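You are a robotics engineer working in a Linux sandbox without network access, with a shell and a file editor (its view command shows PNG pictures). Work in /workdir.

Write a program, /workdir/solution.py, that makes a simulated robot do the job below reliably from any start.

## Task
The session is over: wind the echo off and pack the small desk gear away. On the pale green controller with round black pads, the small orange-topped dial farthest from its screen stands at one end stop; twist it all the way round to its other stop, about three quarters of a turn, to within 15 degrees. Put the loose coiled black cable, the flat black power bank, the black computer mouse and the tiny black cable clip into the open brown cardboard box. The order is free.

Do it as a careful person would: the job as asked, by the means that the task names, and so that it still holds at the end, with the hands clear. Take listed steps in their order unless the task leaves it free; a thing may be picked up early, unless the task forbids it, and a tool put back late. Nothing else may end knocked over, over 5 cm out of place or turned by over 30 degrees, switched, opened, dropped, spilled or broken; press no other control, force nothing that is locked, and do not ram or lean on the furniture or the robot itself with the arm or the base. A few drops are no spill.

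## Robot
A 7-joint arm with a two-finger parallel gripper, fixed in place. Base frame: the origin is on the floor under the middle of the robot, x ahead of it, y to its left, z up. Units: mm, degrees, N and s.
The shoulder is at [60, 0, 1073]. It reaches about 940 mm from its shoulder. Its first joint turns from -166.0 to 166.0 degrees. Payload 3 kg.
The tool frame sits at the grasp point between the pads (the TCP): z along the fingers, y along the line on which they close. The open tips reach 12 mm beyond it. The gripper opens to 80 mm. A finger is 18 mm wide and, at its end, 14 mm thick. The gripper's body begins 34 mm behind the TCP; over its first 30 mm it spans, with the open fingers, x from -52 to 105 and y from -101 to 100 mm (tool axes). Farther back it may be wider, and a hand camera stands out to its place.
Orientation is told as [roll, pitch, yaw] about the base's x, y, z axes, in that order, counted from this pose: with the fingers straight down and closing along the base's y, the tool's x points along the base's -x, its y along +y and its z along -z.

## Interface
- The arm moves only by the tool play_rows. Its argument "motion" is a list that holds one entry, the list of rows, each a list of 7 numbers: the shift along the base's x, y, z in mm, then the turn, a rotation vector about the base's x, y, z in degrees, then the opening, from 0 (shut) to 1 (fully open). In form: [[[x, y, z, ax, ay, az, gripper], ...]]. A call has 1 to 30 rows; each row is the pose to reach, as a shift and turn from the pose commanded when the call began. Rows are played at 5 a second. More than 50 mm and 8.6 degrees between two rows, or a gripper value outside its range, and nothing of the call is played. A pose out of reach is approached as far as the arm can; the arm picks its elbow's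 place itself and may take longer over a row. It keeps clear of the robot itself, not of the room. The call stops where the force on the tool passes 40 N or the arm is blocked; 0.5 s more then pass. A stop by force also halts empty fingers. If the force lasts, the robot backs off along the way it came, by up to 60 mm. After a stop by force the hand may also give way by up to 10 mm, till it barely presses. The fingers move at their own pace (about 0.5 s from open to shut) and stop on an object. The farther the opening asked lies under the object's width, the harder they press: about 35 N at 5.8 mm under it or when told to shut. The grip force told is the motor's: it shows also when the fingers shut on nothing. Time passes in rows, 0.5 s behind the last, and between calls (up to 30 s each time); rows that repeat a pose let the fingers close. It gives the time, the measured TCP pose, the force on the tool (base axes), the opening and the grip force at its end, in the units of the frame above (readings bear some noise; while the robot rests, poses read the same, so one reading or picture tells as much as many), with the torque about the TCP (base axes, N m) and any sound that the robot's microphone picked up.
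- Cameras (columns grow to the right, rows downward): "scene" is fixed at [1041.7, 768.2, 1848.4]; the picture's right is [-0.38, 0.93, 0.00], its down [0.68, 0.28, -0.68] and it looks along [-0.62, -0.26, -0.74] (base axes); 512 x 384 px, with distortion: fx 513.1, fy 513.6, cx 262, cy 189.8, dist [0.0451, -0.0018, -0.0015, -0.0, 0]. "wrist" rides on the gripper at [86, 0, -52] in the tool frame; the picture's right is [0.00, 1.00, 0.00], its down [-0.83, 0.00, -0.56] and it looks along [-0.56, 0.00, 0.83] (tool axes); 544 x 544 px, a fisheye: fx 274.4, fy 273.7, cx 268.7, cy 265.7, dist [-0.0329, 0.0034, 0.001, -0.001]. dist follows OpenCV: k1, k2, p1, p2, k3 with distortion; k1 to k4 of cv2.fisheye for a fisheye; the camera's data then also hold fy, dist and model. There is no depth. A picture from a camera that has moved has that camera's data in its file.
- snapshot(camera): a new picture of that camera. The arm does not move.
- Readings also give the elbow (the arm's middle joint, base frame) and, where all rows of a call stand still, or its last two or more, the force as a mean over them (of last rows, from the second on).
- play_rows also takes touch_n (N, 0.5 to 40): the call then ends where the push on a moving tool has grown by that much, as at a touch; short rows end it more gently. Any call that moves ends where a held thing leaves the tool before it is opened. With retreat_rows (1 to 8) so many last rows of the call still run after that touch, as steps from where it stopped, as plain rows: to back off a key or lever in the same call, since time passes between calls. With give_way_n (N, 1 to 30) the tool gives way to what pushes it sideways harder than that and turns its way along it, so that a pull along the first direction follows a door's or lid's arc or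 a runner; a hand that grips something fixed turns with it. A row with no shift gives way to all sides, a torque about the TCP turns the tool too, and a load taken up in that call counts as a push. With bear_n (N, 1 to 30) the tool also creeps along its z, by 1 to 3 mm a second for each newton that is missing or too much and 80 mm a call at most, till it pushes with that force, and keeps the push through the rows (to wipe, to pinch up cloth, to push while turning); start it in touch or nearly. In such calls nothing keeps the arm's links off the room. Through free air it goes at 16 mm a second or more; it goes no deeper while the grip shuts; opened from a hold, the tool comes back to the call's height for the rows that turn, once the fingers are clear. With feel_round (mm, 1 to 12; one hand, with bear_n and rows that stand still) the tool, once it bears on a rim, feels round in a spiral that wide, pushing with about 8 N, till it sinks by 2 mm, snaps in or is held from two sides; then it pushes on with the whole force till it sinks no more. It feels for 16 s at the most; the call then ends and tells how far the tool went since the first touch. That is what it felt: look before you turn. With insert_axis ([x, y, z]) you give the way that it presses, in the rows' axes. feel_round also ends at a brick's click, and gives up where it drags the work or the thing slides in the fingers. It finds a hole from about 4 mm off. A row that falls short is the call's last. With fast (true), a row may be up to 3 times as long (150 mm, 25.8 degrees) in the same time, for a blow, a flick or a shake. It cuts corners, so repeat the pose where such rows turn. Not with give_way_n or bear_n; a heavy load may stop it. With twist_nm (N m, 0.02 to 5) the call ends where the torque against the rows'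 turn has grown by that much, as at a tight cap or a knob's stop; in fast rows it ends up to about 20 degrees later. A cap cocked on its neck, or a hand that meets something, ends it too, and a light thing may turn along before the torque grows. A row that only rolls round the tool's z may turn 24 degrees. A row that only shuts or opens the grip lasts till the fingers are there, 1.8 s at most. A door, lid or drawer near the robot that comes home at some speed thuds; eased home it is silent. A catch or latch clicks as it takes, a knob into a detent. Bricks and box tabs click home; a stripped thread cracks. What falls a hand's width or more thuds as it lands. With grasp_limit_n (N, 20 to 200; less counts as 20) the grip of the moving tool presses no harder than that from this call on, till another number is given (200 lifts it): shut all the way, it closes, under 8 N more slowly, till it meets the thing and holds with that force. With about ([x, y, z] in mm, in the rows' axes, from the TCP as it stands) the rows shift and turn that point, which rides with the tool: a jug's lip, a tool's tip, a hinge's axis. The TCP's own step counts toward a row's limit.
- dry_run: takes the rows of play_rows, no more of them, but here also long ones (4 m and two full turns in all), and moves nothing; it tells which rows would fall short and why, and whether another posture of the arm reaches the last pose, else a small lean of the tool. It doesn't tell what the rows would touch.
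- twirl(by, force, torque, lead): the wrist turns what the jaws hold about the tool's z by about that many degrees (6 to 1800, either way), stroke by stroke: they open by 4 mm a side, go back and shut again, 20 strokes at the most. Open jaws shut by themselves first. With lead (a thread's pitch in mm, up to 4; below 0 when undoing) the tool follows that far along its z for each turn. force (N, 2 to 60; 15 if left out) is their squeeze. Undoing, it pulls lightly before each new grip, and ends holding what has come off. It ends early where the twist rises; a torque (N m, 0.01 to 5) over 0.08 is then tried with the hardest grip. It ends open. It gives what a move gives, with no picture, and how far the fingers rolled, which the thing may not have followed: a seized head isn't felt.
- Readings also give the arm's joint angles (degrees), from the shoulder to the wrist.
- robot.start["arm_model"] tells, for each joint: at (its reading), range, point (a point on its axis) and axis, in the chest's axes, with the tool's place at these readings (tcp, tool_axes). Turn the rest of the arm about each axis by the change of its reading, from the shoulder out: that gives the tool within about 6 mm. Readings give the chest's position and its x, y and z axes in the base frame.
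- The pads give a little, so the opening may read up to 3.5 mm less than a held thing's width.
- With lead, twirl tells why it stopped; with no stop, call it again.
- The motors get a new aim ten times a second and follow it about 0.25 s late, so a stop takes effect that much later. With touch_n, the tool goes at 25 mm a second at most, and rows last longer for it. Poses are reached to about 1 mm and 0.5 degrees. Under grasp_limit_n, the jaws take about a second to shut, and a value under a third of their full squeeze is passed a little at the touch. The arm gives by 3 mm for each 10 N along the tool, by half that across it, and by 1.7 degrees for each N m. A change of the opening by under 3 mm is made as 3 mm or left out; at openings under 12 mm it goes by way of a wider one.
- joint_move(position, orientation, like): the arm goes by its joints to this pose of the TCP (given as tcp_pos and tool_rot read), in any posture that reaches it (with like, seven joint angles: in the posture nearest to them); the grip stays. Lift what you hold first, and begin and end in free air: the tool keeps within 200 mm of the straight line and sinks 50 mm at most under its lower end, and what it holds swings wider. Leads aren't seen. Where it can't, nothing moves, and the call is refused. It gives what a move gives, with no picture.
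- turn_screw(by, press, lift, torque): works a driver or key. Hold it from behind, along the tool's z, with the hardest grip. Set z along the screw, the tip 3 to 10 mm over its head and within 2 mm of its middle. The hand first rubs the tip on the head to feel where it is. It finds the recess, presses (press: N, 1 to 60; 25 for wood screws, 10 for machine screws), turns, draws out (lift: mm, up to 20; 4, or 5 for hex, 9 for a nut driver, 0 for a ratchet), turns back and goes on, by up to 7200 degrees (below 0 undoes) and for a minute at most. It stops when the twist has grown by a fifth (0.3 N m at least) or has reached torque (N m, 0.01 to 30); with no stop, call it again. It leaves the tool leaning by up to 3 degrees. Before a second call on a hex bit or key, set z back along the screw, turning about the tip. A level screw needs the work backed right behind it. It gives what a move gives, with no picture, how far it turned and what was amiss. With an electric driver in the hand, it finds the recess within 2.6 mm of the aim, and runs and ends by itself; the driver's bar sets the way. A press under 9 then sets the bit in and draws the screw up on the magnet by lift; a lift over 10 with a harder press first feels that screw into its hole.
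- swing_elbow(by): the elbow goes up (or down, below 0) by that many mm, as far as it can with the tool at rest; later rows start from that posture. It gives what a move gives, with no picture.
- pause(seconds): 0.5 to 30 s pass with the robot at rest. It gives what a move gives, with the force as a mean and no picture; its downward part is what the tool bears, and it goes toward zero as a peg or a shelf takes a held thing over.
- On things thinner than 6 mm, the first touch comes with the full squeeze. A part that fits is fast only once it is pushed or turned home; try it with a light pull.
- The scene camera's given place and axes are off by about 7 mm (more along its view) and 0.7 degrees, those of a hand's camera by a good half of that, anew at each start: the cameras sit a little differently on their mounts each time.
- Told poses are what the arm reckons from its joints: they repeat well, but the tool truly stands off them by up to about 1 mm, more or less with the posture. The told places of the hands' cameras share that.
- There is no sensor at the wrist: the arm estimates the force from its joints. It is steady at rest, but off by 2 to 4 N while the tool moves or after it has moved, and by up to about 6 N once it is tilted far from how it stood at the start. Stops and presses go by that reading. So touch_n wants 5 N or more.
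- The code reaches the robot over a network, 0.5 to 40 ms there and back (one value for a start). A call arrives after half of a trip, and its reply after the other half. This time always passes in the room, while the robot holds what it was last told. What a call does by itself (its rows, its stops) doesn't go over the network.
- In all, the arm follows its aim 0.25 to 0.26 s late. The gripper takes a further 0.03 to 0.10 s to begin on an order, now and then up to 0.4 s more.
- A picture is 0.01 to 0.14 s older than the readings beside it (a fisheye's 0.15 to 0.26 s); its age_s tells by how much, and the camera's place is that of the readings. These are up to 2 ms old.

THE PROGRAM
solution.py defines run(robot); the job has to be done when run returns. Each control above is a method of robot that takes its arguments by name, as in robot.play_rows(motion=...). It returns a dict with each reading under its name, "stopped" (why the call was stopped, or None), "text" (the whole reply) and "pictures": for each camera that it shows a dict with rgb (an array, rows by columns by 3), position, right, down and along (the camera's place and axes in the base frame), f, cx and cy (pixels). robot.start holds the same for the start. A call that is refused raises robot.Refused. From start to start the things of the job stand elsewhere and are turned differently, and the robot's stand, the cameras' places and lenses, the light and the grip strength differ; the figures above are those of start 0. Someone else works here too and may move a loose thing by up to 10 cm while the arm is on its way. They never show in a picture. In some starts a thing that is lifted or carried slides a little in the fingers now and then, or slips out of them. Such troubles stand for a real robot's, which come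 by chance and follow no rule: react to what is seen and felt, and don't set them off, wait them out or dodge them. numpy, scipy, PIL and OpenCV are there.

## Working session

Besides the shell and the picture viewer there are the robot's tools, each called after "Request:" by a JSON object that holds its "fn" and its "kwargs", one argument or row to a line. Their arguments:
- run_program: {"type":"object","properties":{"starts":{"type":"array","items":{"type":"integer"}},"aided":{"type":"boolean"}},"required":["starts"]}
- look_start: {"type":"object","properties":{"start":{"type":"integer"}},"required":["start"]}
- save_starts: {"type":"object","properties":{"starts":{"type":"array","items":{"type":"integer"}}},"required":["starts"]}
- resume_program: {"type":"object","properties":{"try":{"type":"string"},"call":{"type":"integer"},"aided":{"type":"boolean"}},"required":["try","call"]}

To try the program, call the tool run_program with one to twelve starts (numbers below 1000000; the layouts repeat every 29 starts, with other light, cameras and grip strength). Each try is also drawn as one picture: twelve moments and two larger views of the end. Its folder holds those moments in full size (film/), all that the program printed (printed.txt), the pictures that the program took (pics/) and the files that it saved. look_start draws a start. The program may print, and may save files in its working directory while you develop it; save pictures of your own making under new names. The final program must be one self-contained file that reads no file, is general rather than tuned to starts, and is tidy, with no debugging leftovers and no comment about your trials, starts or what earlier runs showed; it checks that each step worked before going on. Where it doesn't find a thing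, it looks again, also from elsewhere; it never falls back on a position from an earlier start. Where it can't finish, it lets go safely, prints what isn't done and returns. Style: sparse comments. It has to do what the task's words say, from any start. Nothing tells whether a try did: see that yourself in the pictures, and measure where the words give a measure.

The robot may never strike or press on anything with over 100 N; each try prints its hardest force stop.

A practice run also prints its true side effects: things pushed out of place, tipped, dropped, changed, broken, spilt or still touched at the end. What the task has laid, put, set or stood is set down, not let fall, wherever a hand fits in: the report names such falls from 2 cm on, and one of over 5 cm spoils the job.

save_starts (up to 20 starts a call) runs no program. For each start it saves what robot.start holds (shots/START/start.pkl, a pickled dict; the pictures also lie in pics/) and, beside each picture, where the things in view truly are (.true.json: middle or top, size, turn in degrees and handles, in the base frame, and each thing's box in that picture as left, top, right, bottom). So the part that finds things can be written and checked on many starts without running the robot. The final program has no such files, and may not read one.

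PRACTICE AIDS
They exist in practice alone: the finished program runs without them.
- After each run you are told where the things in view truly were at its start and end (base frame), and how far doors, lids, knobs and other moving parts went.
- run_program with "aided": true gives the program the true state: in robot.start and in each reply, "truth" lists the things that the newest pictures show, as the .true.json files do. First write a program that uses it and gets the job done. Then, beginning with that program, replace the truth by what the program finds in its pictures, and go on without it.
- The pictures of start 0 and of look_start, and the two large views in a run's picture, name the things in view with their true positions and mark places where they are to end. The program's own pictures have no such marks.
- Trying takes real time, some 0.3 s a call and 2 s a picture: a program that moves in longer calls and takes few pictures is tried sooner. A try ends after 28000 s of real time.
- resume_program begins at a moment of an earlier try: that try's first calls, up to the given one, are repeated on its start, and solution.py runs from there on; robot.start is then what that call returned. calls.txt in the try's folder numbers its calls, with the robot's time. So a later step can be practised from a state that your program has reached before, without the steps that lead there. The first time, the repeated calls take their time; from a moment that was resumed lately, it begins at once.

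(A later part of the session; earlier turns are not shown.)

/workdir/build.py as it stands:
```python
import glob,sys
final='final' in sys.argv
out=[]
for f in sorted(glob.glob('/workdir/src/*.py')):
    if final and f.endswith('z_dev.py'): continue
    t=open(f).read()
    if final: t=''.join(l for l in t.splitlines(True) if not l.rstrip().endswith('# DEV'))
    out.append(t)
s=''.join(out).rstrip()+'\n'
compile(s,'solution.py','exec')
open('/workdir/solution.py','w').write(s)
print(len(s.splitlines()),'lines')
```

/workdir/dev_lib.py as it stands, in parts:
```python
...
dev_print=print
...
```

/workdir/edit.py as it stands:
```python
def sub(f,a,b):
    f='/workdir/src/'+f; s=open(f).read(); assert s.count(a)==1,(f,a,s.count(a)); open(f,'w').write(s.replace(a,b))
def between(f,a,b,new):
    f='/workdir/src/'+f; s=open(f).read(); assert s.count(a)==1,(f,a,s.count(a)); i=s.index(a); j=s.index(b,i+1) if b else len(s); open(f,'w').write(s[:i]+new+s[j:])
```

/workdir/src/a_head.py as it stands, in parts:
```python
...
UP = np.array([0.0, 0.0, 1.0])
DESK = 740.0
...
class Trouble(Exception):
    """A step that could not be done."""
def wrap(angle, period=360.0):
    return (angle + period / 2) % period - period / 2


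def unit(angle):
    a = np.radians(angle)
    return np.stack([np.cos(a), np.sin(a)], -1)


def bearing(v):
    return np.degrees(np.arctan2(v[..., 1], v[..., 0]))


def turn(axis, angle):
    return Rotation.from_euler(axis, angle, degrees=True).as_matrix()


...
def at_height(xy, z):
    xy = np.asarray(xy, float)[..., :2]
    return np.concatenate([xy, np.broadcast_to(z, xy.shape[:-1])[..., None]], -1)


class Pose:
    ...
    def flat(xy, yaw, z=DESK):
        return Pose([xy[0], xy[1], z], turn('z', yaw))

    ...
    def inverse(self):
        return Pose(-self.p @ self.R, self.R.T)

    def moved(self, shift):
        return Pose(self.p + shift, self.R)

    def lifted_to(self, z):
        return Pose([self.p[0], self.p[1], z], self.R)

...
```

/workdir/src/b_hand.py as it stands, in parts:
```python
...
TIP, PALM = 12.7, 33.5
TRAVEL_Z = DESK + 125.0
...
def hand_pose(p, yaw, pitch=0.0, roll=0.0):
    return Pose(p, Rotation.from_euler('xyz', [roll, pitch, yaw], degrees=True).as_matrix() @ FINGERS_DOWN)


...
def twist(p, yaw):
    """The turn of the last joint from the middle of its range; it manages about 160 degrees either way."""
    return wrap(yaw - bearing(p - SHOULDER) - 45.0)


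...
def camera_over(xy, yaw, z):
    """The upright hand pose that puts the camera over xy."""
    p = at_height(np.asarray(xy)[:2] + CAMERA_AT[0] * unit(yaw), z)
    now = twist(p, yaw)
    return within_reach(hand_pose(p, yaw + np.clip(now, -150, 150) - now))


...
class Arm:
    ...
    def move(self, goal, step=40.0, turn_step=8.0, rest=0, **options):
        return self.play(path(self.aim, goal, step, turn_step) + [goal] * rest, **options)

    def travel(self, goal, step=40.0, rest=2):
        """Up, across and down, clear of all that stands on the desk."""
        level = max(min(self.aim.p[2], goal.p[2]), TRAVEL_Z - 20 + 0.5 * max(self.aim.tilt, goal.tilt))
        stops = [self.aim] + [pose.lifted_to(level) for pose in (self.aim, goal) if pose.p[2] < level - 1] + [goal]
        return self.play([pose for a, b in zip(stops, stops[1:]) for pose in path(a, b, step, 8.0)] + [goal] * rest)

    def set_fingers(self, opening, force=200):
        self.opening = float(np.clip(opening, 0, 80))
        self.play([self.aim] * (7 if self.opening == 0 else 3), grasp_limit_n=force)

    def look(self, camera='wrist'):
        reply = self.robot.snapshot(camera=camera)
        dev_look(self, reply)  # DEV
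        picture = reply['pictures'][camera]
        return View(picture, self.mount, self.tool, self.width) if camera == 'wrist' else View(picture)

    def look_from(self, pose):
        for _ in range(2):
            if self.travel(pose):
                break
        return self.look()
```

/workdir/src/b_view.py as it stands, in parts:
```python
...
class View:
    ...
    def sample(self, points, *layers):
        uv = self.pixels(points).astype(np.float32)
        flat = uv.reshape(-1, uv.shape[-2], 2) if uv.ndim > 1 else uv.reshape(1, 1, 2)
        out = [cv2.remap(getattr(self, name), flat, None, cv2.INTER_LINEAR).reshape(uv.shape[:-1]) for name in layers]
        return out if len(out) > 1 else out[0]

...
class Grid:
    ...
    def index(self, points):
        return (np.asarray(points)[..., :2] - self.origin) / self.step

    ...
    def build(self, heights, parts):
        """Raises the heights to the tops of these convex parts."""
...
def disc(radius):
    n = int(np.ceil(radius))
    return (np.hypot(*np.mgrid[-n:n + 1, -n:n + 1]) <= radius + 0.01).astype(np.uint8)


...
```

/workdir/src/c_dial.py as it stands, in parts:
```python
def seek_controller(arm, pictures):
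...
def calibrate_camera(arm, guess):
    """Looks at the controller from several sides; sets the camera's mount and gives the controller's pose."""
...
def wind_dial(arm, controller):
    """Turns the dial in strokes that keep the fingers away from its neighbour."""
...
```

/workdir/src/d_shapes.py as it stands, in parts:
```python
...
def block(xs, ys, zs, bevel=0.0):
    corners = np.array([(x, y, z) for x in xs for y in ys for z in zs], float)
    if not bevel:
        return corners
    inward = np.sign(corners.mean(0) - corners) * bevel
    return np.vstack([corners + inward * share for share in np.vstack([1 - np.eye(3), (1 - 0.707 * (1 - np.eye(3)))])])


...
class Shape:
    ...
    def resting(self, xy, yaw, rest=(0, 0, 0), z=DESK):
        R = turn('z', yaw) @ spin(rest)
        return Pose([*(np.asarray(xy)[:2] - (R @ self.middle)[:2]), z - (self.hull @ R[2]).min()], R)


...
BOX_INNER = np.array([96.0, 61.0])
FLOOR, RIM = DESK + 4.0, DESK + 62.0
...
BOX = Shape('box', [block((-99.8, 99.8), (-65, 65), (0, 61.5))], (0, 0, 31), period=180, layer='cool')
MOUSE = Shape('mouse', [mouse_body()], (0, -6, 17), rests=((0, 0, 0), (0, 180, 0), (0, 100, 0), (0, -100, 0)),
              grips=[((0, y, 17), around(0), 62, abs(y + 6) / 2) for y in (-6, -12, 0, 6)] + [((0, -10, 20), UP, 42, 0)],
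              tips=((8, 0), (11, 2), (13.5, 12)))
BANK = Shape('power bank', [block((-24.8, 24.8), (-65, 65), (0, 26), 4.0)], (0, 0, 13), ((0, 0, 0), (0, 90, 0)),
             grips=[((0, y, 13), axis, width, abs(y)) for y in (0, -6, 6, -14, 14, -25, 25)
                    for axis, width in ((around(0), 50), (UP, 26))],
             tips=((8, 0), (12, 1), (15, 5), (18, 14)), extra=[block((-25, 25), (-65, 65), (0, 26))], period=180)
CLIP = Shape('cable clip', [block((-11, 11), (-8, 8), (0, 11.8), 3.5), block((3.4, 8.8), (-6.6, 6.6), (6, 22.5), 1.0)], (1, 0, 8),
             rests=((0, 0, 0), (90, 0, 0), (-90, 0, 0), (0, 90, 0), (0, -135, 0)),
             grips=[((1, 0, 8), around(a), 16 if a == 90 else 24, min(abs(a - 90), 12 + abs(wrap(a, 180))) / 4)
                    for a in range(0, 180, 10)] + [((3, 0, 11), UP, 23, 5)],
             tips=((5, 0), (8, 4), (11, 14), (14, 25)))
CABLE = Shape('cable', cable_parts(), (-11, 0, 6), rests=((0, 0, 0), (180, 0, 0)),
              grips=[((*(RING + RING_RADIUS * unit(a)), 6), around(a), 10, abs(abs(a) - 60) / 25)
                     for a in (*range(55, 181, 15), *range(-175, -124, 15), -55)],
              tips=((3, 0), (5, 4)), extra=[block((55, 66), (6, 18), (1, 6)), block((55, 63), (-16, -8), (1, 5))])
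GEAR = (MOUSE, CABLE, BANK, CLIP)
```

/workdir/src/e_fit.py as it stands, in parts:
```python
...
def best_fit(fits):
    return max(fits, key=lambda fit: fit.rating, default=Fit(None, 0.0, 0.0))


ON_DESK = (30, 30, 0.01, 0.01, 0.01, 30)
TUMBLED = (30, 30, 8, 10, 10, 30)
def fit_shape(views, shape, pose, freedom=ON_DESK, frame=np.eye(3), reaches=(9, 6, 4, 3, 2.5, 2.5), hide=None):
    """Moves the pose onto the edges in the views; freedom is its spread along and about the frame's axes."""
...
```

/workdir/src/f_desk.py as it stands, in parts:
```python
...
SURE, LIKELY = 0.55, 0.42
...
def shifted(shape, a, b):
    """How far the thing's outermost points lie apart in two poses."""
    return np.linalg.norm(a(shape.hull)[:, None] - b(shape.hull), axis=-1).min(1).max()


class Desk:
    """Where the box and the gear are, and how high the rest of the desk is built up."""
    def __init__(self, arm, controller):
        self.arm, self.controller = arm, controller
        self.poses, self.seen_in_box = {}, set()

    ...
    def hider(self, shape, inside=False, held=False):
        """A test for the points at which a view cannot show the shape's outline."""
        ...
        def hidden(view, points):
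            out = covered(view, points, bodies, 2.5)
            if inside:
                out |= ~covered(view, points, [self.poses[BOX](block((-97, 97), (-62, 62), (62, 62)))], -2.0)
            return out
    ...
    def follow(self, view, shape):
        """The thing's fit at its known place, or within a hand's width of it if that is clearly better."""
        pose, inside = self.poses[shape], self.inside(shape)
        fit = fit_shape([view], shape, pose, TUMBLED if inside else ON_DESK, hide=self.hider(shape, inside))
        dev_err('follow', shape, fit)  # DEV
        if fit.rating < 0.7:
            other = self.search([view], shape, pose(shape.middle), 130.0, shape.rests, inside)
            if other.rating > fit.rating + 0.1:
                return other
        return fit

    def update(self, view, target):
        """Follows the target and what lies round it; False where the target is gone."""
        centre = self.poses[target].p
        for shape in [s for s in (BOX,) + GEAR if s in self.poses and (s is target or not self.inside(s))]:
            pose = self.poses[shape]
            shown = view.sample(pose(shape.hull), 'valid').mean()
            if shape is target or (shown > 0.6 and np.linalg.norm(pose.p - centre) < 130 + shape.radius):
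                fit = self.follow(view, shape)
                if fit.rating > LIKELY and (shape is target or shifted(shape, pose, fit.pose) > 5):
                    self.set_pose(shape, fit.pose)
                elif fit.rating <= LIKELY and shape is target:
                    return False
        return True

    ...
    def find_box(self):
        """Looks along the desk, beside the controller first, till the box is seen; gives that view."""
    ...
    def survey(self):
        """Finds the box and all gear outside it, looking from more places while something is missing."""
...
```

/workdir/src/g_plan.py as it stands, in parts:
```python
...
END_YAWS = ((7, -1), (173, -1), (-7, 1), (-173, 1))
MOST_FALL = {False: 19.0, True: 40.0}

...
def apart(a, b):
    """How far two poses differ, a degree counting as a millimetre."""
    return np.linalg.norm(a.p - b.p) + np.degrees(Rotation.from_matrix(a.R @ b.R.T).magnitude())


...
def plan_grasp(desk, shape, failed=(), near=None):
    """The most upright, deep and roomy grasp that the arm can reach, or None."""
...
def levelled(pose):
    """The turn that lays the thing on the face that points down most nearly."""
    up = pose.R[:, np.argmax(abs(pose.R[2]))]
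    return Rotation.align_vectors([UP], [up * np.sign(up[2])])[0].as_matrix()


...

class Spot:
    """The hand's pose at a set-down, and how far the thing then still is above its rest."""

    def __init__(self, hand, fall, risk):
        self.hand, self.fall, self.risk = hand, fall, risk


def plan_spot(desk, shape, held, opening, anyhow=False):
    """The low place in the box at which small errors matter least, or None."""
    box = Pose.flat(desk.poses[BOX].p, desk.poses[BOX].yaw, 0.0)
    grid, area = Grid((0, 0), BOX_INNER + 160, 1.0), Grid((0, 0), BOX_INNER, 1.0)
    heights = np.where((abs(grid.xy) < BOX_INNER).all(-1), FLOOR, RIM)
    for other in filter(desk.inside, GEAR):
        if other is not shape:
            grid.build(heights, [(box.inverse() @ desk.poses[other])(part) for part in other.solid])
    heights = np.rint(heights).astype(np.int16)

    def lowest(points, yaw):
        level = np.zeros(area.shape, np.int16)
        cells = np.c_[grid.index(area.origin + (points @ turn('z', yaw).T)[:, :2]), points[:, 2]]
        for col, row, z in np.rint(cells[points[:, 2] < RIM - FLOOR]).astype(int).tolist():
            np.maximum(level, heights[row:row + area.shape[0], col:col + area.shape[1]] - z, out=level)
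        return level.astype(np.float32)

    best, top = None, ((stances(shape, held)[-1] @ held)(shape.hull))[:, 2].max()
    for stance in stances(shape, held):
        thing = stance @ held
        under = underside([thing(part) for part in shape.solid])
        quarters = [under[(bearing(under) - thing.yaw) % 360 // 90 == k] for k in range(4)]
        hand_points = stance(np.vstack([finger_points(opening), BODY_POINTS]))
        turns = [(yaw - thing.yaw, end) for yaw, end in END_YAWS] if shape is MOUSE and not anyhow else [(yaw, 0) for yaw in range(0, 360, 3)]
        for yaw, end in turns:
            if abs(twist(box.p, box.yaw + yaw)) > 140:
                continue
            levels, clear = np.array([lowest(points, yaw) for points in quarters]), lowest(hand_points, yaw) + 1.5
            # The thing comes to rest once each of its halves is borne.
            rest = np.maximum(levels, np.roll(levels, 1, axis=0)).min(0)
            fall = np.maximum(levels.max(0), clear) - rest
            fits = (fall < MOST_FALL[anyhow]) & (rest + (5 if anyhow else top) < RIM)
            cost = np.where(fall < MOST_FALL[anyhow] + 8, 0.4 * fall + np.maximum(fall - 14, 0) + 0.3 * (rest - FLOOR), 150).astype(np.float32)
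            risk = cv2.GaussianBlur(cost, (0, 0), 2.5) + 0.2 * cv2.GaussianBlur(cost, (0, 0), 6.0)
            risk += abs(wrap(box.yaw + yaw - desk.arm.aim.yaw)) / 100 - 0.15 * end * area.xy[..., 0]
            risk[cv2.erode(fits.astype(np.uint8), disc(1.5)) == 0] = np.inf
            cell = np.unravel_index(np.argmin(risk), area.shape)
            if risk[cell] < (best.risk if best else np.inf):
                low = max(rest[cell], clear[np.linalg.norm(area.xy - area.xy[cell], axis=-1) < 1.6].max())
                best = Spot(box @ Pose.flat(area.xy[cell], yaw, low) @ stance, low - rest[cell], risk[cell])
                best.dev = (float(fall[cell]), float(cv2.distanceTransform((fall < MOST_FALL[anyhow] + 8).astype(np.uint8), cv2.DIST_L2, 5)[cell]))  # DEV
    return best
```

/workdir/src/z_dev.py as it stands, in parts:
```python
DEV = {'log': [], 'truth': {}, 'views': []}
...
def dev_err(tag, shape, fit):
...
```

```bash
cd /workdir && cat > /tmp/e2.py <<'E'
from edit import *
sub('g_plan.py','''        quarters = [under[(bearing(under) - thing.yaw) % 360 // 90 == k] for k in range(4)]
''','''        sectors = np.where(np.hypot(*under.T[:2]) < 0.4 * shape.radius, 4, (bearing(under) - thing.yaw) % 360 // 90)
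''')
sub('g_plan.py','np.array([lowest(points, yaw) for points in quarters])','np.array([lowest(under[sectors == k], yaw) for k in range(5)])')
sub('g_plan.py','np.maximum(levels, np.roll(levels, 1, axis=0)).min(0)','np.maximum(levels[:4], levels[[1, 2, 3, 0]]).min(0)')
E
PYTHONPATH=. python /tmp/e2.py; python dev_t6.py; python -c "
import cv2; im=cv2.imread('v/z.png'); cv2.imwrite('v/z.png',cv2.resize(im,None,fx=1.5,fy=1.5))"
```

```text
4
   mouse      z 760.7 [0.0, 0.0, 55.0] cost 0.0 open 80 0.1s | spot [-27.0, -6.0, 26.5] 7 tcp z 770.2 fall 5.5 risk 11.8 [5.5 8. ] 0.1s
   cable      z 755.7 [0.0, 0.0, 145.0] cost 0.2 open 28 0.1s | spot [40.0, -8.0, 20.5] -217 tcp z 770.2 fall 10.5 risk 9.9 [10.5 12. ] 0.7s
   power bank z 760.7 [0.0, 0.0, -170.0] cost 0.7 open 68 0.2s | spot [28.0, 0.0, 31.0] -90 tcp z 778.7 fall 0.0 risk 52.7 [16.  3.] 0.8s
   cable clip z 764.2 [-10.0, 35.0, -175.0] cost 54.5 open 42 1.6s | spot [-55.0, 32.0, 38.0] 18 tcp z 793.2 fall 0.0 risk 15.7 [ 5. 13.] 0.6s
6
   mouse      z 763.7 [-5.0, -0.0, 60.0] cost 8.4 open 80 0.2s | spot [-28.0, 6.0, 23.5] -187 tcp z 770.2 fall 2.5 risk 9.1 [2.5 8. ] 0.1s
   cable      z 755.7 [0.0, 0.0, -170.0] cost 0.2 open 28 0.1s | spot [40.0, 8.0, 20.5] -148 tcp z 770.2 fall 10.5 risk 10.6 [10.5 13. ] 0.8s
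   power bank z 760.7 [0.0, 0.0, 31.0] cost 0.0 open 68 0.2s | spot [23.0, -0.0, 30.0] -57 tcp z 777.7 fall 0.0 risk 46.3 [16.  5.] 1.0s
   cable clip z 757.4 [0.0, 42.0, -81.0] cost 20.0 open 42 0.5s | spot [-51.0, 36.0, 46.5] -83 tcp z 796.2 fall 3.5 risk 17.3 [ 4. 12.] 0.8s
11
   mouse      z 760.7 [0.0, 0.0, -162.0] cost 0.0 open 80 0.2s | spot [-27.0, -6.0, 26.5] 7 tcp z 770.2 fall 5.5 risk 11.5 [5.5 8. ] 0.1s
   cable      z 755.7 [0.0, 0.0, -170.0] cost 0.2 open 28 0.2s | spot [40.0, -8.0, 20.5] -217 tcp z 770.2 fall 10.5 risk 9.8 [10.5 12. ] 1.0s
   power bank z 760.7 [0.0, 0.0, -108.0] cost 1.3 open 68 0.2s | spot [28.0, 0.0, 31.0] -90 tcp z 778.7 fall 0.0 risk 53.2 [16.  3.] 0.9s
   cable clip z 757.4 [0.0, 42.0, -91.0] cost 27.0 open 34 0.8s | spot [39.0, -43.0, 21.5] 0 tcp z 771.2 fall 0.5 risk 14.2 [5. 8.] 0.8s
13
   mouse      z 760.7 [0.0, 0.0, -167.0] cost 0.0 open 80 0.2s | spot [-27.0, -6.0, 26.5] 7 tcp z 770.2 fall 5.5 risk 11.5 [5.5 8. ] 0.1s
   cable      z 755.7 [0.0, 0.0, -123.0] cost 5.4 open 28 0.2s | spot [21.0, 11.0, 20.5] -47 tcp z 770.2 fall 10.5 risk 19.3 [10.5  7. ] 1.0s
   power bank z 760.7 [0.0, 0.0, 24.0] cost 0.2 open 68 0.2s | spot [29.0, -0.0, 30.0] 90 tcp z 777.7 fall 0.0 risk 70.1 [15.  2.] 1.1s
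   cable clip z 758.4 [0.0, 35.0, -119.0] cost 16.6 open 42 0.7s | spot [-1.0, 40.0, 21.0] 0 tcp z 771.5 fall 0.0 risk 14.0 [5. 8.] 0.8s
22
   mouse      z 760.6 [0.0, 6.0, 135.0] cost 6.0 open 80 0.2s | spot [-27.0, -5.0, 26.5] 7 tcp z 770.2 fall 5.5 risk 11.7 [6. 8.] 0.1s
   cable      z 755.7 [0.0, 0.0, -171.0] cost 12.2 open 28 0.5s | spot [40.0, -8.0, 20.5] -217 tcp z 770.2 fall 10.5 risk 9.6 [10.5 12. ] 0.9s
   power bank z 760.7 [0.0, 0.0, 62.0] cost 0.0 open 68 0.2s | spot [23.0, 0.0, 30.0] 57 tcp z 777.7 fall 0.0 risk 50.4 [17.  5.] 0.7s
   cable clip z 757.7 [0.0, 0.0, 141.0] cost 0.0 open 34 0.2s | spot [-49.0, 18.0, 47.5] -102 tcp z 797.2 fall 0.5 risk 16.6 [ 1.  21.2] 0.6s
28
   mouse      z 760.7 [0.0, 0.0, -70.0] cost 2.0 open 80 0.2s | spot [-27.0, -6.0, 26.5] 7 tcp z 770.2 fall 5.5 risk 11.5 [5.5 8. ] 0.1s
   cable      z 755.7 [0.0, 0.0, -170.0] cost 0.2 open 28 0.2s | spot [40.0, -8.0, 20.5] -217 tcp z 770.2 fall 10.5 risk 9.8 [10.5 12. ] 1.1s
   power bank z 760.7 [0.0, 0.0, -135.0] cost 0.3 open 68 0.2s | spot [28.0, 0.0, 31.0] -90 tcp z 778.7 fall 0.0 risk 53.2 [16.  3.] 1.1s
   cable clip z 757.7 [0.0, 0.0, 30.0] cost 2.5 open 42 0.4s | spot [36.0, -41.0, 22.0] 80 tcp z 771.7 fall 0.0 risk 14.7 [3. 8.] 0.7s
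```

View /workdir/v/z.png

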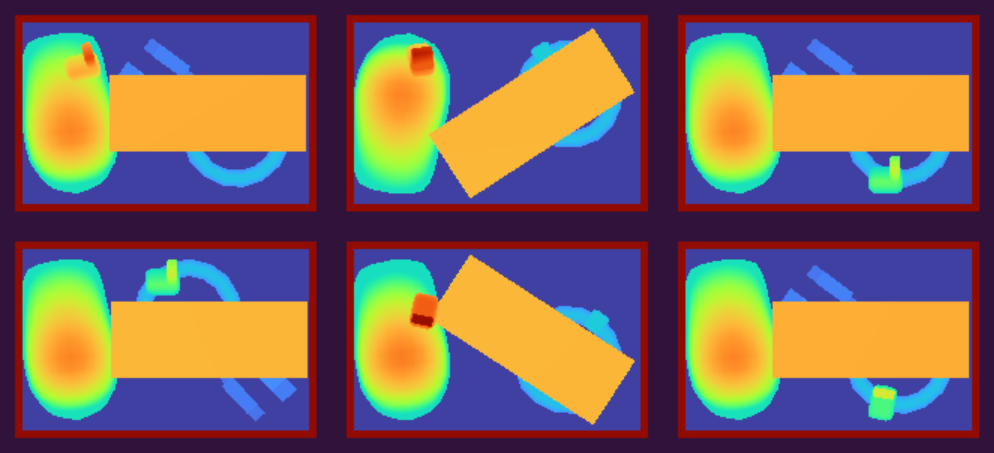

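```bash
cd /workdir && cat > /tmp/e3.py <<'E'
from edit import *
between('g_plan.py','    heights = np.where((abs(grid.xy)','    best, top =','''    supports, heights = np.full(grid.shape, FLOOR), np.where((abs(grid.xy) < BOX_INNER).all(-1), FLOOR, RIM)
    for other in filter(desk.inside, GEAR):
        if other is not shape:
            grid.build(heights if other is MOUSE else supports, [(box.inverse() @ desk.poses[other])(part) for part in other.solid])
    supports, heights = np.rint([supports, np.maximum(heights, supports)]).astype(np.int16)

    def lowest(layer, points, yaw):
        """For each place of the thing's middle, its level when these points come down on the layer."""
        level = np.zeros(area.shape, np.int16)
        cells = np.c_[grid.index(area.origin + (points @ turn('z', yaw).T)[:, :2]), points[:, 2]]
        for col, row, z in np.rint(cells[points[:, 2] < RIM - FLOOR]).astype(int).tolist():
            np.maximum(level, layer[row:row + area.shape[0], col:col + area.shape[1]] - z, out=level)
        return level.astype(np.float32)

''')
between('g_plan.py','        sectors = ','        hand_points','''        outer = under[np.hypot(under[:, 0], under[:, 1]) > 0.3 * shape.radius]
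        quarters = [outer[(bearing(outer) - thing.yaw) % 360 // 90 == k] for k in range(4)]
''')
between('g_plan.py','            levels, clear =','            risk = cv2','''            # The thing comes to rest once each of its halves is borne.
            borne = np.array([lowest(supports, points, yaw) for points in quarters])
            rest = np.maximum(borne, borne[[1, 2, 3, 0]]).min(0)
            touch, clear = lowest(heights, under, yaw), lowest(heights, hand_points, yaw) + 1.5
            fall = np.maximum(touch, clear) - rest
            sunk = touch + under[:, 2].min() < RIM - 8
            fits = sunk & (fall < MOST_FALL[anyhow]) & (anyhow | (rest + top < RIM))
            cost = np.where(sunk, 0.4 * fall + np.maximum(fall - 16, 0) + 0.3 * (rest - FLOOR), 150).astype(np.float32)
''')
sub('g_plan.py','(fall < MOST_FALL[anyhow] + 8).astype','sunk.astype')
sub('g_plan.py','{False: 19.0, True: 40.0}','{False: 24.0, True: 42.0}')
E
PYTHONPATH=. python /tmp/e3.py; python dev_t6.py | cut -c1-13,50-; python -c "
import cv2; im=cv2.imread('v/z.png'); cv2.imwrite('v/z.png',cv2.resize(im,None,fx=1.5,fy=1.5))"
```

```text
4
   mouse     pen 80 0.1s | spot [-28.0, -6.0, 26.5] 7 tcp z 770.2 fall 5.5 risk 11.6 [5.5 8. ] 0.1s
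   cable     open 28 0.1s | spot [40.0, -6.0, 20.5] -214 tcp z 770.2 fall 10.5 risk 9.3 [10.5 13. ] 1.0s
   power bank open 68 0.2s | spot [24.0, 5.0, 33.5] -90 tcp z 781.2 fall 3.5 risk 31.9 [22.  7.] 1.6s
   cable clip54.5 open 42 1.8s | spot [2.0, -38.0, 15.5] -162 tcp z 770.7 fall 5.5 risk 9.4 [ 5.5 15. ] 1.3s
6
   mouse      open 80 0.2s | spot [-28.0, 6.0, 23.5] -187 tcp z 770.2 fall 2.5 risk 9.0 [2.5 8. ] 0.2s
   cable      open 28 0.3s | spot [40.0, 8.0, 20.5] -151 tcp z 770.2 fall 10.5 risk 10.0 [10.5 13. ] 1.9s
   power bankpen 68 0.2s | spot [24.0, -4.0, 33.5] -270 tcp z 781.2 fall 3.5 risk 31.4 [22.  7.] 1.0s
   cable clip0 open 42 0.5s | spot [15.0, 39.0, 22.5] -83 tcp z 772.2 fall 7.5 risk 10.0 [ 7.5 12. ] 0.7s
11
   mouse      open 80 0.2s | spot [-28.0, -6.0, 26.5] 7 tcp z 770.2 fall 5.5 risk 11.3 [5.5 8. ] 0.1s
   cable      open 28 0.2s | spot [40.0, -6.0, 20.5] -214 tcp z 770.2 fall 10.5 risk 9.2 [10.5 13. ] 1.3s
   power bank open 68 0.2s | spot [24.0, 5.0, 33.5] -90 tcp z 781.2 fall 3.5 risk 32.4 [22.  7.] 1.2s
   cable clip0 open 34 0.8s | spot [19.0, -40.0, 21.5] 0 tcp z 771.2 fall 8.5 risk 9.6 [ 8.5 11. ] 0.8s
13
   mouse      open 80 0.1s | spot [-28.0, -6.0, 26.5] 7 tcp z 770.2 fall 5.5 risk 11.3 [5.5 8. ] 0.1s
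   cable      open 28 0.2s | spot [20.0, 10.0, 25.5] -44 tcp z 775.2 fall 15.5 risk 18.3 [10.5  8. ] 1.1s
   power bankpen 68 0.2s | spot [24.0, 1.0, 30.0] 90 tcp z 777.7 fall 0.0 risk 32.1 [22.  7.] 1.2s
   cable clip.6 open 42 0.6s | spot [41.0, -40.0, 19.5] -180 tcp z 770.0 fall 6.5 risk 10.7 [ 6.5 14. ] 0.8s
22
   mouse     open 80 0.2s | spot [-28.0, -6.0, 26.5] 7 tcp z 770.2 fall 5.5 risk 9.3 [6. 9.] 0.1s
   cable     2 open 28 0.4s | spot [40.0, -7.0, 20.5] -214 tcp z 770.2 fall 10.5 risk 9.0 [10.5 13. ] 1.1s
   power bankpen 68 0.2s | spot [25.0, 3.0, 30.0] 90 tcp z 777.7 fall 0.0 risk 34.3 [22.  6.] 1.3s
   cable clipopen 34 0.3s | spot [14.0, -40.0, 21.5] -90 tcp z 771.2 fall 9.5 risk 9.9 [ 9.5 11. ] 0.7s
28
   mouse     open 80 0.1s | spot [-28.0, -6.0, 26.5] 7 tcp z 770.2 fall 5.5 risk 11.3 [5.5 8. ] 0.1s
   cable      open 28 0.1s | spot [40.0, -6.0, 20.5] -214 tcp z 770.2 fall 10.5 risk 9.2 [10.5 13. ] 1.1s
   power bank open 68 0.2s | spot [24.0, 5.0, 33.5] -90 tcp z 781.2 fall 3.5 risk 32.4 [22.  7.] 1.2s
   cable clippen 42 0.3s | spot [31.0, -37.0, 22.0] 80 tcp z 771.7 fall 0.0 risk 9.5 [ 3. 12.] 0.9s
```

View /workdir/v/z.png

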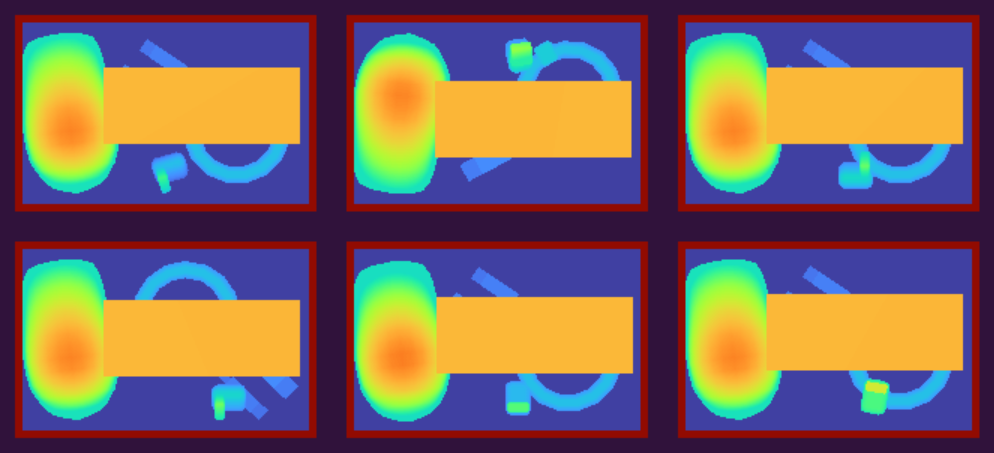

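```bash
cd /workdir && cat > /tmp/e4.py <<'E'
from edit import *
between('g_plan.py','class Spot:','def plan_spot','''class Spot:
    """The hand's poses as the thing enters the box and as it is set down, and how far it then is above its rest."""

    def __init__(self, entry, hand, fall, risk):
        self.entry, self.hand, self.fall, self.risk = entry, hand, fall, risk


''')
between('g_plan.py','            fall = np.maximum(touch, clear) - rest',None,'''            level, sunk = np.maximum(touch, clear), touch + under[:, 2].min() < RIM - 8
            fall = np.where(cv2.erode(sunk.astype(np.uint8), disc(1)), level - rest, 99)
            least = cv2.erode(fall, disc(slide))
            cost = np.where(sunk, 0.4 * np.minimum(least, 50) + np.clip(least - 16, 0, 34) + 0.3 * (rest - FLOOR), 150)
            risk = cv2.GaussianBlur(cost, (0, 0), 2.5) + 0.2 * cv2.GaussianBlur(cost, (0, 0), 6.0)
            risk += abs(wrap(box.yaw + yaw - desk.arm.aim.yaw)) / 100 - 0.15 * end * area.xy[..., 0]
            risk[~sunk | (least > MOST_FALL[anyhow]) | (rest + top > RIM + 30 * anyhow)] = np.inf
            entry = np.unravel_index(np.argmin(risk), area.shape)
            if risk[entry] < (best.risk if best else np.inf):
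                away = np.linalg.norm(area.xy - area.xy[entry], axis=-1)
                final = np.unravel_index(np.argmin(np.where(away <= slide, fall + 0.5 * away, np.inf)), area.shape)
                low = max(rest[final], clear[final])
                hands = [box @ Pose.flat(area.xy[cell], yaw, z) @ stance
                         for cell, z in ((entry, max(level[entry], level[final]) + 3), (final, low))]
                best = Spot(*hands, low - rest[final], risk[entry])
                best.dev = (float(fall[entry]), float(fall[final]), float(away[final]), float(cv2.distanceTransform(sunk.astype(np.uint8), cv2.DIST_L2, 5)[entry]))  # DEV
    return best
''')
sub('g_plan.py','    best, top =','''    # The power bank is too long to go straight down: it enters over the mouse's flank and slides off it.
    slide = 7 if shape is BANK else 0
    best, top =''')
E
PYTHONPATH=. python /tmp/e4.py; python dev_t6.py | cut -c1-13,50-; python -c "
import cv2; im=cv2.imread('v/z.png'); cv2.imwrite('v/z.png',cv2.resize(im,None,fx=1.5,fy=1.5))"
```

```text
4
   mouse     pen 80 0.1s | spot [-28.0, -6.0, 26.5] 7 tcp z 770.2 fall 5.5 risk 12.6 [5.5 5.5 0.  8. ] 0.1s
   cable     open 28 0.2s | spot [40.0, -6.0, 20.5] -214 tcp z 770.2 fall 10.5 risk 9.5 [10.5 10.5  0.  13. ] 1.3s
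   power bank open 68 0.2s | spot [29.0, -9.0, 38.5] -90 tcp z 786.2 fall 8.5 risk 21.2 [27. 15.  6.  8.] 1.2s
   cable clip54.5 open 42 2.1s | spot [28.0, 35.0, 14.5] 18 tcp z 769.7 fall 3.5 risk 6.2 [ 3.5  3.5  0.  18. ] 0.8s
6
   mouse      open 80 0.2s | spot [-28.0, 6.0, 23.5] -187 tcp z 770.2 fall 2.5 risk 9.8 [2.5 2.5 0.  8. ] 0.2s
   cable      open 28 0.2s | spot [40.0, 8.0, 20.5] -151 tcp z 770.2 fall 10.5 risk 10.2 [10.5 10.5  0.  13. ] 1.2s
   power bankpen 68 0.2s | spot [29.0, 9.0, 38.5] -270 tcp z 786.2 fall 8.5 risk 20.7 [26. 14.  7.  9.] 1.3s
   cable clip0 open 42 0.5s | spot [20.0, -38.0, 20.5] -83 tcp z 770.2 fall 8.5 risk 7.9 [ 8.5  8.5  0.  17. ] 0.8s
11
   mouse      open 80 0.2s | spot [-28.0, -6.0, 26.5] 7 tcp z 770.2 fall 5.5 risk 12.3 [5.5 5.5 0.  8. ] 0.1s
   cable      open 28 0.2s | spot [40.0, -6.0, 20.5] -214 tcp z 770.2 fall 10.5 risk 9.4 [10.5 10.5  0.  13. ] 1.3s
   power bank open 68 0.2s | spot [29.0, -9.0, 38.5] -90 tcp z 786.2 fall 8.5 risk 21.7 [27. 15.  6.  8.] 1.2s
   cable clip0 open 34 0.8s | spot [2.0, 35.0, 20.5] 0 tcp z 770.2 fall 6.5 risk 7.4 [ 6.5  6.5  0.  19. ] 0.8s
13
   mouse      open 80 0.2s | spot [-28.0, -6.0, 26.5] 7 tcp z 770.2 fall 5.5 risk 12.3 [5.5 5.5 0.  8. ] 0.1s
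   cable      open 28 0.2s | spot [20.0, 10.0, 20.5] -44 tcp z 770.2 fall 10.5 risk 19.2 [10.5 10.5  0.   8. ] 1.2s
   power bankpen 68 0.2s | spot [29.0, -10.0, 38.5] 90 tcp z 786.2 fall 8.5 risk 22.2 [23. 15.  6.  8.] 1.3s
   cable clip.6 open 42 0.5s | spot [17.0, 34.0, 20.5] 0 tcp z 771.0 fall 8.5 risk 7.7 [ 8.5  8.5  0.  20. ] 0.9s
22
   mouse     open 80 0.2s | spot [-28.0, -6.0, 26.5] 7 tcp z 770.2 fall 5.5 risk 9.4 [6. 6. 0. 9.] 0.1s
   cable     2 open 28 0.3s | spot [39.0, -6.0, 20.5] -214 tcp z 770.2 fall 10.5 risk 9.2 [10.5 10.5  0.  13. ] 1.1s
   power bankpen 68 0.2s | spot [29.0, -9.0, 38.5] 90 tcp z 786.2 fall 8.5 risk 22.4 [27. 16.  6.  8.] 1.0s
   cable clipopen 34 0.3s | spot [-3.0, 35.0, 20.5] -90 tcp z 770.2 fall 5.5 risk 7.5 [ 5.5  5.5  0.  14. ] 0.8s
28
   mouse     open 80 0.2s | spot [-28.0, -6.0, 26.5] 7 tcp z 770.2 fall 5.5 risk 12.3 [5.5 5.5 0.  8. ] 0.1s
   cable      open 28 0.2s | spot [40.0, -6.0, 20.5] -214 tcp z 770.2 fall 10.5 risk 9.4 [10.5 10.5  0.  13. ] 0.9s
   power bank open 68 0.2s | spot [29.0, -9.0, 38.5] -90 tcp z 786.2 fall 8.5 risk 21.7 [27. 15.  6.  8.] 2.1s
   cable clippen 42 0.3s | spot [1.0, 36.0, 20.5] 83 tcp z 770.2 fall 3.5 risk 7.4 [ 3.5  3.5  0.  15. ] 0.6s
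```

```bash
cd /workdir && cat > /tmp/e5.py <<'E'
from edit import *
sub('g_plan.py','np.clip(least - 16, 0, 34) + 0.3 * (rest - FLOOR), 150)','np.clip(least - 16, 0, 34), 150)\n            cost += 0.3 * np.clip(np.maximum(clear, rest) - FLOOR, 0, 60)')
sub('f_desk.py','self.poses, self.seen_in_box = {}, set()','self.poses = {}')
sub('f_desk.py','block((-97, 97), (-62, 62), (62, 62))','block((-96, 96), (-61, 61), (62, 62))')
sub('f_desk.py','fit = fit_shape([view], shape, pose, TUMBLED if inside else ON_DESK, hide=self.hider(shape, inside))','fit = fit_shape([view], shape, pose, hide=self.hider(shape, inside))')
sub('f_desk.py','shifted(shape, pose, fit.pose) > 5','shifted(shape, pose, fit.pose) > 9')
E
PYTHONPATH=. python /tmp/e5.py
cat > src/h_pack.py <<'E'
# ---------------------------------------------------------------- packing

CARRY_Z = DESK + 112.0
IN_HAND = {MOUSE: (6, 2, 4, 3, 10, 4), BANK: (10, 2, 5, 3, 10, 3), CABLE: (4, 2, 3, 6, 8, 8)}


def rise(arm):
    arm.move(arm.aim.lifted_to(max(arm.aim.p[2], TRAVEL_Z)), 15.0)


def let_go(arm):
    arm.set_fingers(arm.width + 8)
    rise(arm)


def still_there(desk, shape):
    pose, fit = desk.poses[shape], desk.follow(desk.arm.look(), shape)
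    return fit.rating > 0.3 and shifted(shape, pose, fit.pose) < 7


def pick(desk, shape, failed):
    """Takes the thing up; gives the grasp and the thing's pose in the hand."""
    arm, earlier, misses = desk.arm, None, 0
    for _ in range(8):
        grasp = plan_grasp(desk, shape, failed, earlier)
        if grasp is None:
            raise Trouble(f'there is no room to grasp the {shape.name}')
        dev_print('grasp', shape.name, np.round(grasp.hand.p, 1), round(grasp.hand.yaw), round(grasp.hand.tilt), grasp.opening, round(grasp.cost, 1))  # DEV
        if earlier is None or apart(grasp.hand, earlier) > 25:
            earlier, arm.opening = grasp.hand, 80.0
            if not desk.update(arm.look_from(grasp.hand.lifted_to(TRAVEL_Z)), shape):
                del desk.poses[shape]
                raise Trouble(f'the {shape.name} is not where it was')
            continue
        earlier, pose, arm.opening = None, desk.poses[shape], grasp.opening
        arm.move(grasp.hand.lifted_to(arm.aim.p[2]), rest=1)
        free = arm.move(grasp.hand.lifted_to(pose(shape.hull)[:, 2].max() + TIP + 18), 5.0, rest=2, touch_n=8)
        if free and not still_there(desk, shape):
            rise(arm)
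            continue
        if free and arm.move(grasp.hand, 5.0, rest=1, touch_n=8):
            arm.set_fingers(0)
            if arm.width > 3 and abs(arm.width - grasp.width) < 8:
                held = arm.tool.inverse() @ pose
                arm.move(arm.aim.lifted_to(CARRY_Z), 12.0, rest=2)
                return grasp, held
            arm.aim = arm.tool
            arm.set_fingers(grasp.opening)
        failed.append(grasp.hand)
        rise(arm)
        misses += 1
        if misses == 2:
            break
    raise Trouble(f'the {shape.name} could not be grasped')


def check_grip(desk, shape):
    if desk.arm.width < 3:
        del desk.poses[shape]
        raise Trouble(f'the {shape.name} slipped out of the fingers')


def see_held(desk, view, shape, held):
    """The thing's pose in the hand, where it may have slid."""
    check_grip(desk, shape)
    tool, hide = desk.arm.tool, desk.hider(shape, held=True)
    if shape in IN_HAND:
        fit = fit_shape([view], shape, tool @ held, IN_HAND[shape], tool.R, (12, 8, 5, 4, 3, 3), hide)
        if fit.rating < 0.7:
            slides = [Pose((x, 0, z), turn('y', a)) for x, z, a in product((0, -10, 10), (0, 6), (0, -15, 15))]
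            other = best_fit(fit_shape([view], shape, tool @ slide @ held, IN_HAND[shape], tool.R, (20, 12, 7, 4, 3, 3), hide)
                             for slide in slides)
            fit = other if other.rating > fit.rating + 0.1 else fit
        dev_err('held', shape, fit)  # DEV
        if fit.rating > 0.3:
            held = tool.inverse() @ fit.pose
    desk.poses[shape] = tool @ held
    dev_print('   in hand', np.round(held(shape.middle), 1))  # DEV
    return held


def box_moved(desk, view):
    box = desk.poses[BOX]
    if view.sample(box(BOX.hull), 'valid').mean() < 0.4:
        return False
    fit = desk.follow(view, BOX)
    return fit.rating > LIKELY and shifted(BOX, fit.pose, box) > 8


def stow(desk, shape, held, anyhow):
    """Sets the held thing down in the box."""
    arm, bumps = desk.arm, 0
    for _ in range(8):
        view = arm.look()
        held = see_held(desk, view, shape, held)
        if box_moved(desk, view):
            inspect_box(desk)
        spot = plan_spot(desk, shape, held, arm.width + 8, anyhow)
        if spot is None:
            raise Trouble(f'there is no room for the {shape.name} in the box')
        dev_print('spot', shape.name, np.round(spot.hand.p, 1), round(spot.hand.yaw), round(spot.hand.tilt), round(spot.fall, 1), round(spot.risk), np.round(spot.dev, 1))  # DEV
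        over = spot.entry.lifted_to(max(CARRY_Z, RIM + 15 + spot.entry.p[2] - (spot.entry @ held)(shape.hull)[:, 2].min()))
        there = apart(arm.aim, over) < 15
        if not arm.move(over, 25.0, 6.0, rest=2) or not there:
            continue
        if arm.move(spot.entry, 5.0, rest=1, touch_n=7):
            arm.move(spot.hand.lifted_to(spot.entry.p[2]), 2.0, touch_n=6)
            arm.move(arm.aim.lifted_to(spot.hand.p[2]), 2.5, rest=1, touch_n=7)
        check_grip(desk, shape)
        pose, fall = arm.tool @ held, spot.fall + arm.tool.p[2] - spot.hand.p[2]
        dev_print('   down, fall', round(fall, 1))  # DEV
        if fall < MOST_FALL[anyhow] + 3 and pose(shape.hull)[:, 2].min() < RIM - 8:
            let_go(arm)
            R = pose.R if shape is CLIP else levelled(pose) @ pose.R
            desk.poses[shape] = Pose(pose(shape.middle) - R @ shape.middle - fall * UP, R)
            return
        arm.move(over, 12.0, rest=2)
        bumps += 1
        if bumps == 2:
            break
        inspect_box(desk)
    raise Trouble(f'the {shape.name} could not be set down in the box')


def put_back(arm, grasp):
    """Sets the held thing down where it was taken up."""
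    arm.travel(grasp.hand.lifted_to(CARRY_Z), 25.0)
    arm.move(grasp.hand, 4.0, rest=1, touch_n=10)
    let_go(arm)


def inspect_box(desk):
    """Looks into the box and corrects where it and its contents are."""
    arm, box = desk.arm, desk.poses[BOX]
    yaw = min((box.yaw + k * 90 for k in range(4)), key=lambda yaw: abs(wrap(yaw - arm.aim.yaw)) + 2 * max(abs(twist(box.p, yaw)) - 110, 0))
    view = arm.look_from(camera_over(box.p[:2] - 40 * unit(yaw), yaw, DESK + 170))
    if not desk.update(view, BOX):
        view = desk.find_box()
    for shape in filter(desk.inside, GEAR):
        fit = desk.follow(view, shape)
        if fit.rating > LIKELY:
            desk.poses[shape] = fit.pose


def mouse_berth(desk):
    """The mouse's pose along the nearer end wall, and that end."""
    local = desk.poses[BOX].inverse() @ desk.poses[MOUSE]
    middle = local(MOUSE.middle)
    yaw, end = min(END_YAWS, key=lambda e: abs(wrap(local.yaw - e[0])) + 500 * (e[1] * middle[0] < 0))
    goal = MOUSE.resting((0, np.clip(middle[1], -7, 7)), yaw, z=FLOOR - DESK)
    return desk.poses[BOX] @ goal.moved([end * (BOX_INNER[0] - (end * goal(MOUSE.hull)[:, 0]).max()), 0, 0]), end


def shove_mouse(desk):
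    """Pushes the mouse against an end wall with the spread fingertips."""
    arm, box, pose = desk.arm, desk.poses[BOX], desk.poses[MOUSE]
    goal, end = mouse_berth(desk)
    side = -end * np.sign(goal.R[:, 0] @ box.R[:, 0])
    flip = min((0, 180), key=lambda flip: abs(twist(box.p, goal.yaw + flip)))
    start, finish = (hand_pose(at_height(p([side * (37.7 + gap), -6, 0]), RIM - PALM + 3), p.yaw + flip)
                     for p, gap in ((pose, 9), (goal, -0.5)))
    arm.opening = 40.0
    if arm.travel(start.lifted_to(CARRY_Z)) and arm.move(start, 5.0, rest=1, touch_n=7):
        arm.move(finish, 4.0, 2.0, rest=2, touch_n=8)
        desk.poses[MOUSE] = goal.moved(-end * box.R[:, 0] * max(0, end * (finish.p - arm.tool.p) @ box.R[:, 0] - 2))
        arm.move(arm.aim.moved(-5 * end * box.R[:, 0]), 5.0)
    rise(arm)


E
cat > src/y_run.py <<'E'
def run(robot):
    arm = Arm(robot)
    controller = calibrate_camera(arm, seek_controller(arm, robot.start['pictures']))
    wind_dial(arm, controller)
    desk = Desk(arm, controller)
    desk.survey()
    for shape in GEAR:
        failed = []
        for attempt in range(3):
            grasp = None
            try:
                if shape not in desk.poses:
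                    desk.survey()
                if shape not in desk.poses:
                    break
                grasp, held = pick(desk, shape, failed)
                stow(desk, shape, held, attempt == 2)
                arm.opening = 80.0
                inspect_box(desk)
                if shape is MOUSE:
                    shove_mouse(desk)
                break
            except Trouble as trouble:
                print(trouble)
                dev_print('TROUBLE', trouble)
                if grasp and shape in desk.poses:
                    put_back(arm, grasp)
                arm.look()
    arm.opening = 80.0
    inspect_box(desk)


E
python dev_t6.py | grep bank | cut -c1-13,50-; python build.py
```

```text
   power bank open 68 0.2s | spot [29.0, 0.0, 30.0] -90 tcp z 777.7 fall 0.0 risk 22.1 [24. 15.  7.  9.] 1.3s
   power bankpen 68 0.2s | spot [29.0, -0.0, 30.0] -270 tcp z 777.7 fall 0.0 risk 21.6 [23. 14.  7.  9.] 1.0s
   power bank open 68 0.2s | spot [29.0, 0.0, 30.0] -90 tcp z 777.7 fall 0.0 risk 22.5 [24. 15.  7.  9.] 1.0s
   power bankpen 68 0.2s | spot [29.0, -0.0, 30.0] 90 tcp z 777.7 fall 0.0 risk 22.7 [23. 15.  6.  8.] 0.9s
   power bankpen 68 0.2s | spot [29.0, -1.0, 30.0] 90 tcp z 777.7 fall 0.0 risk 23.3 [24. 16.  6.  8.] 1.2s
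   power bank open 68 0.2s | spot [29.0, 0.0, 30.0] -90 tcp z 777.7 fall 0.0 risk 22.5 [24. 15.  7.  9.] 1.0s
1329 lines
```

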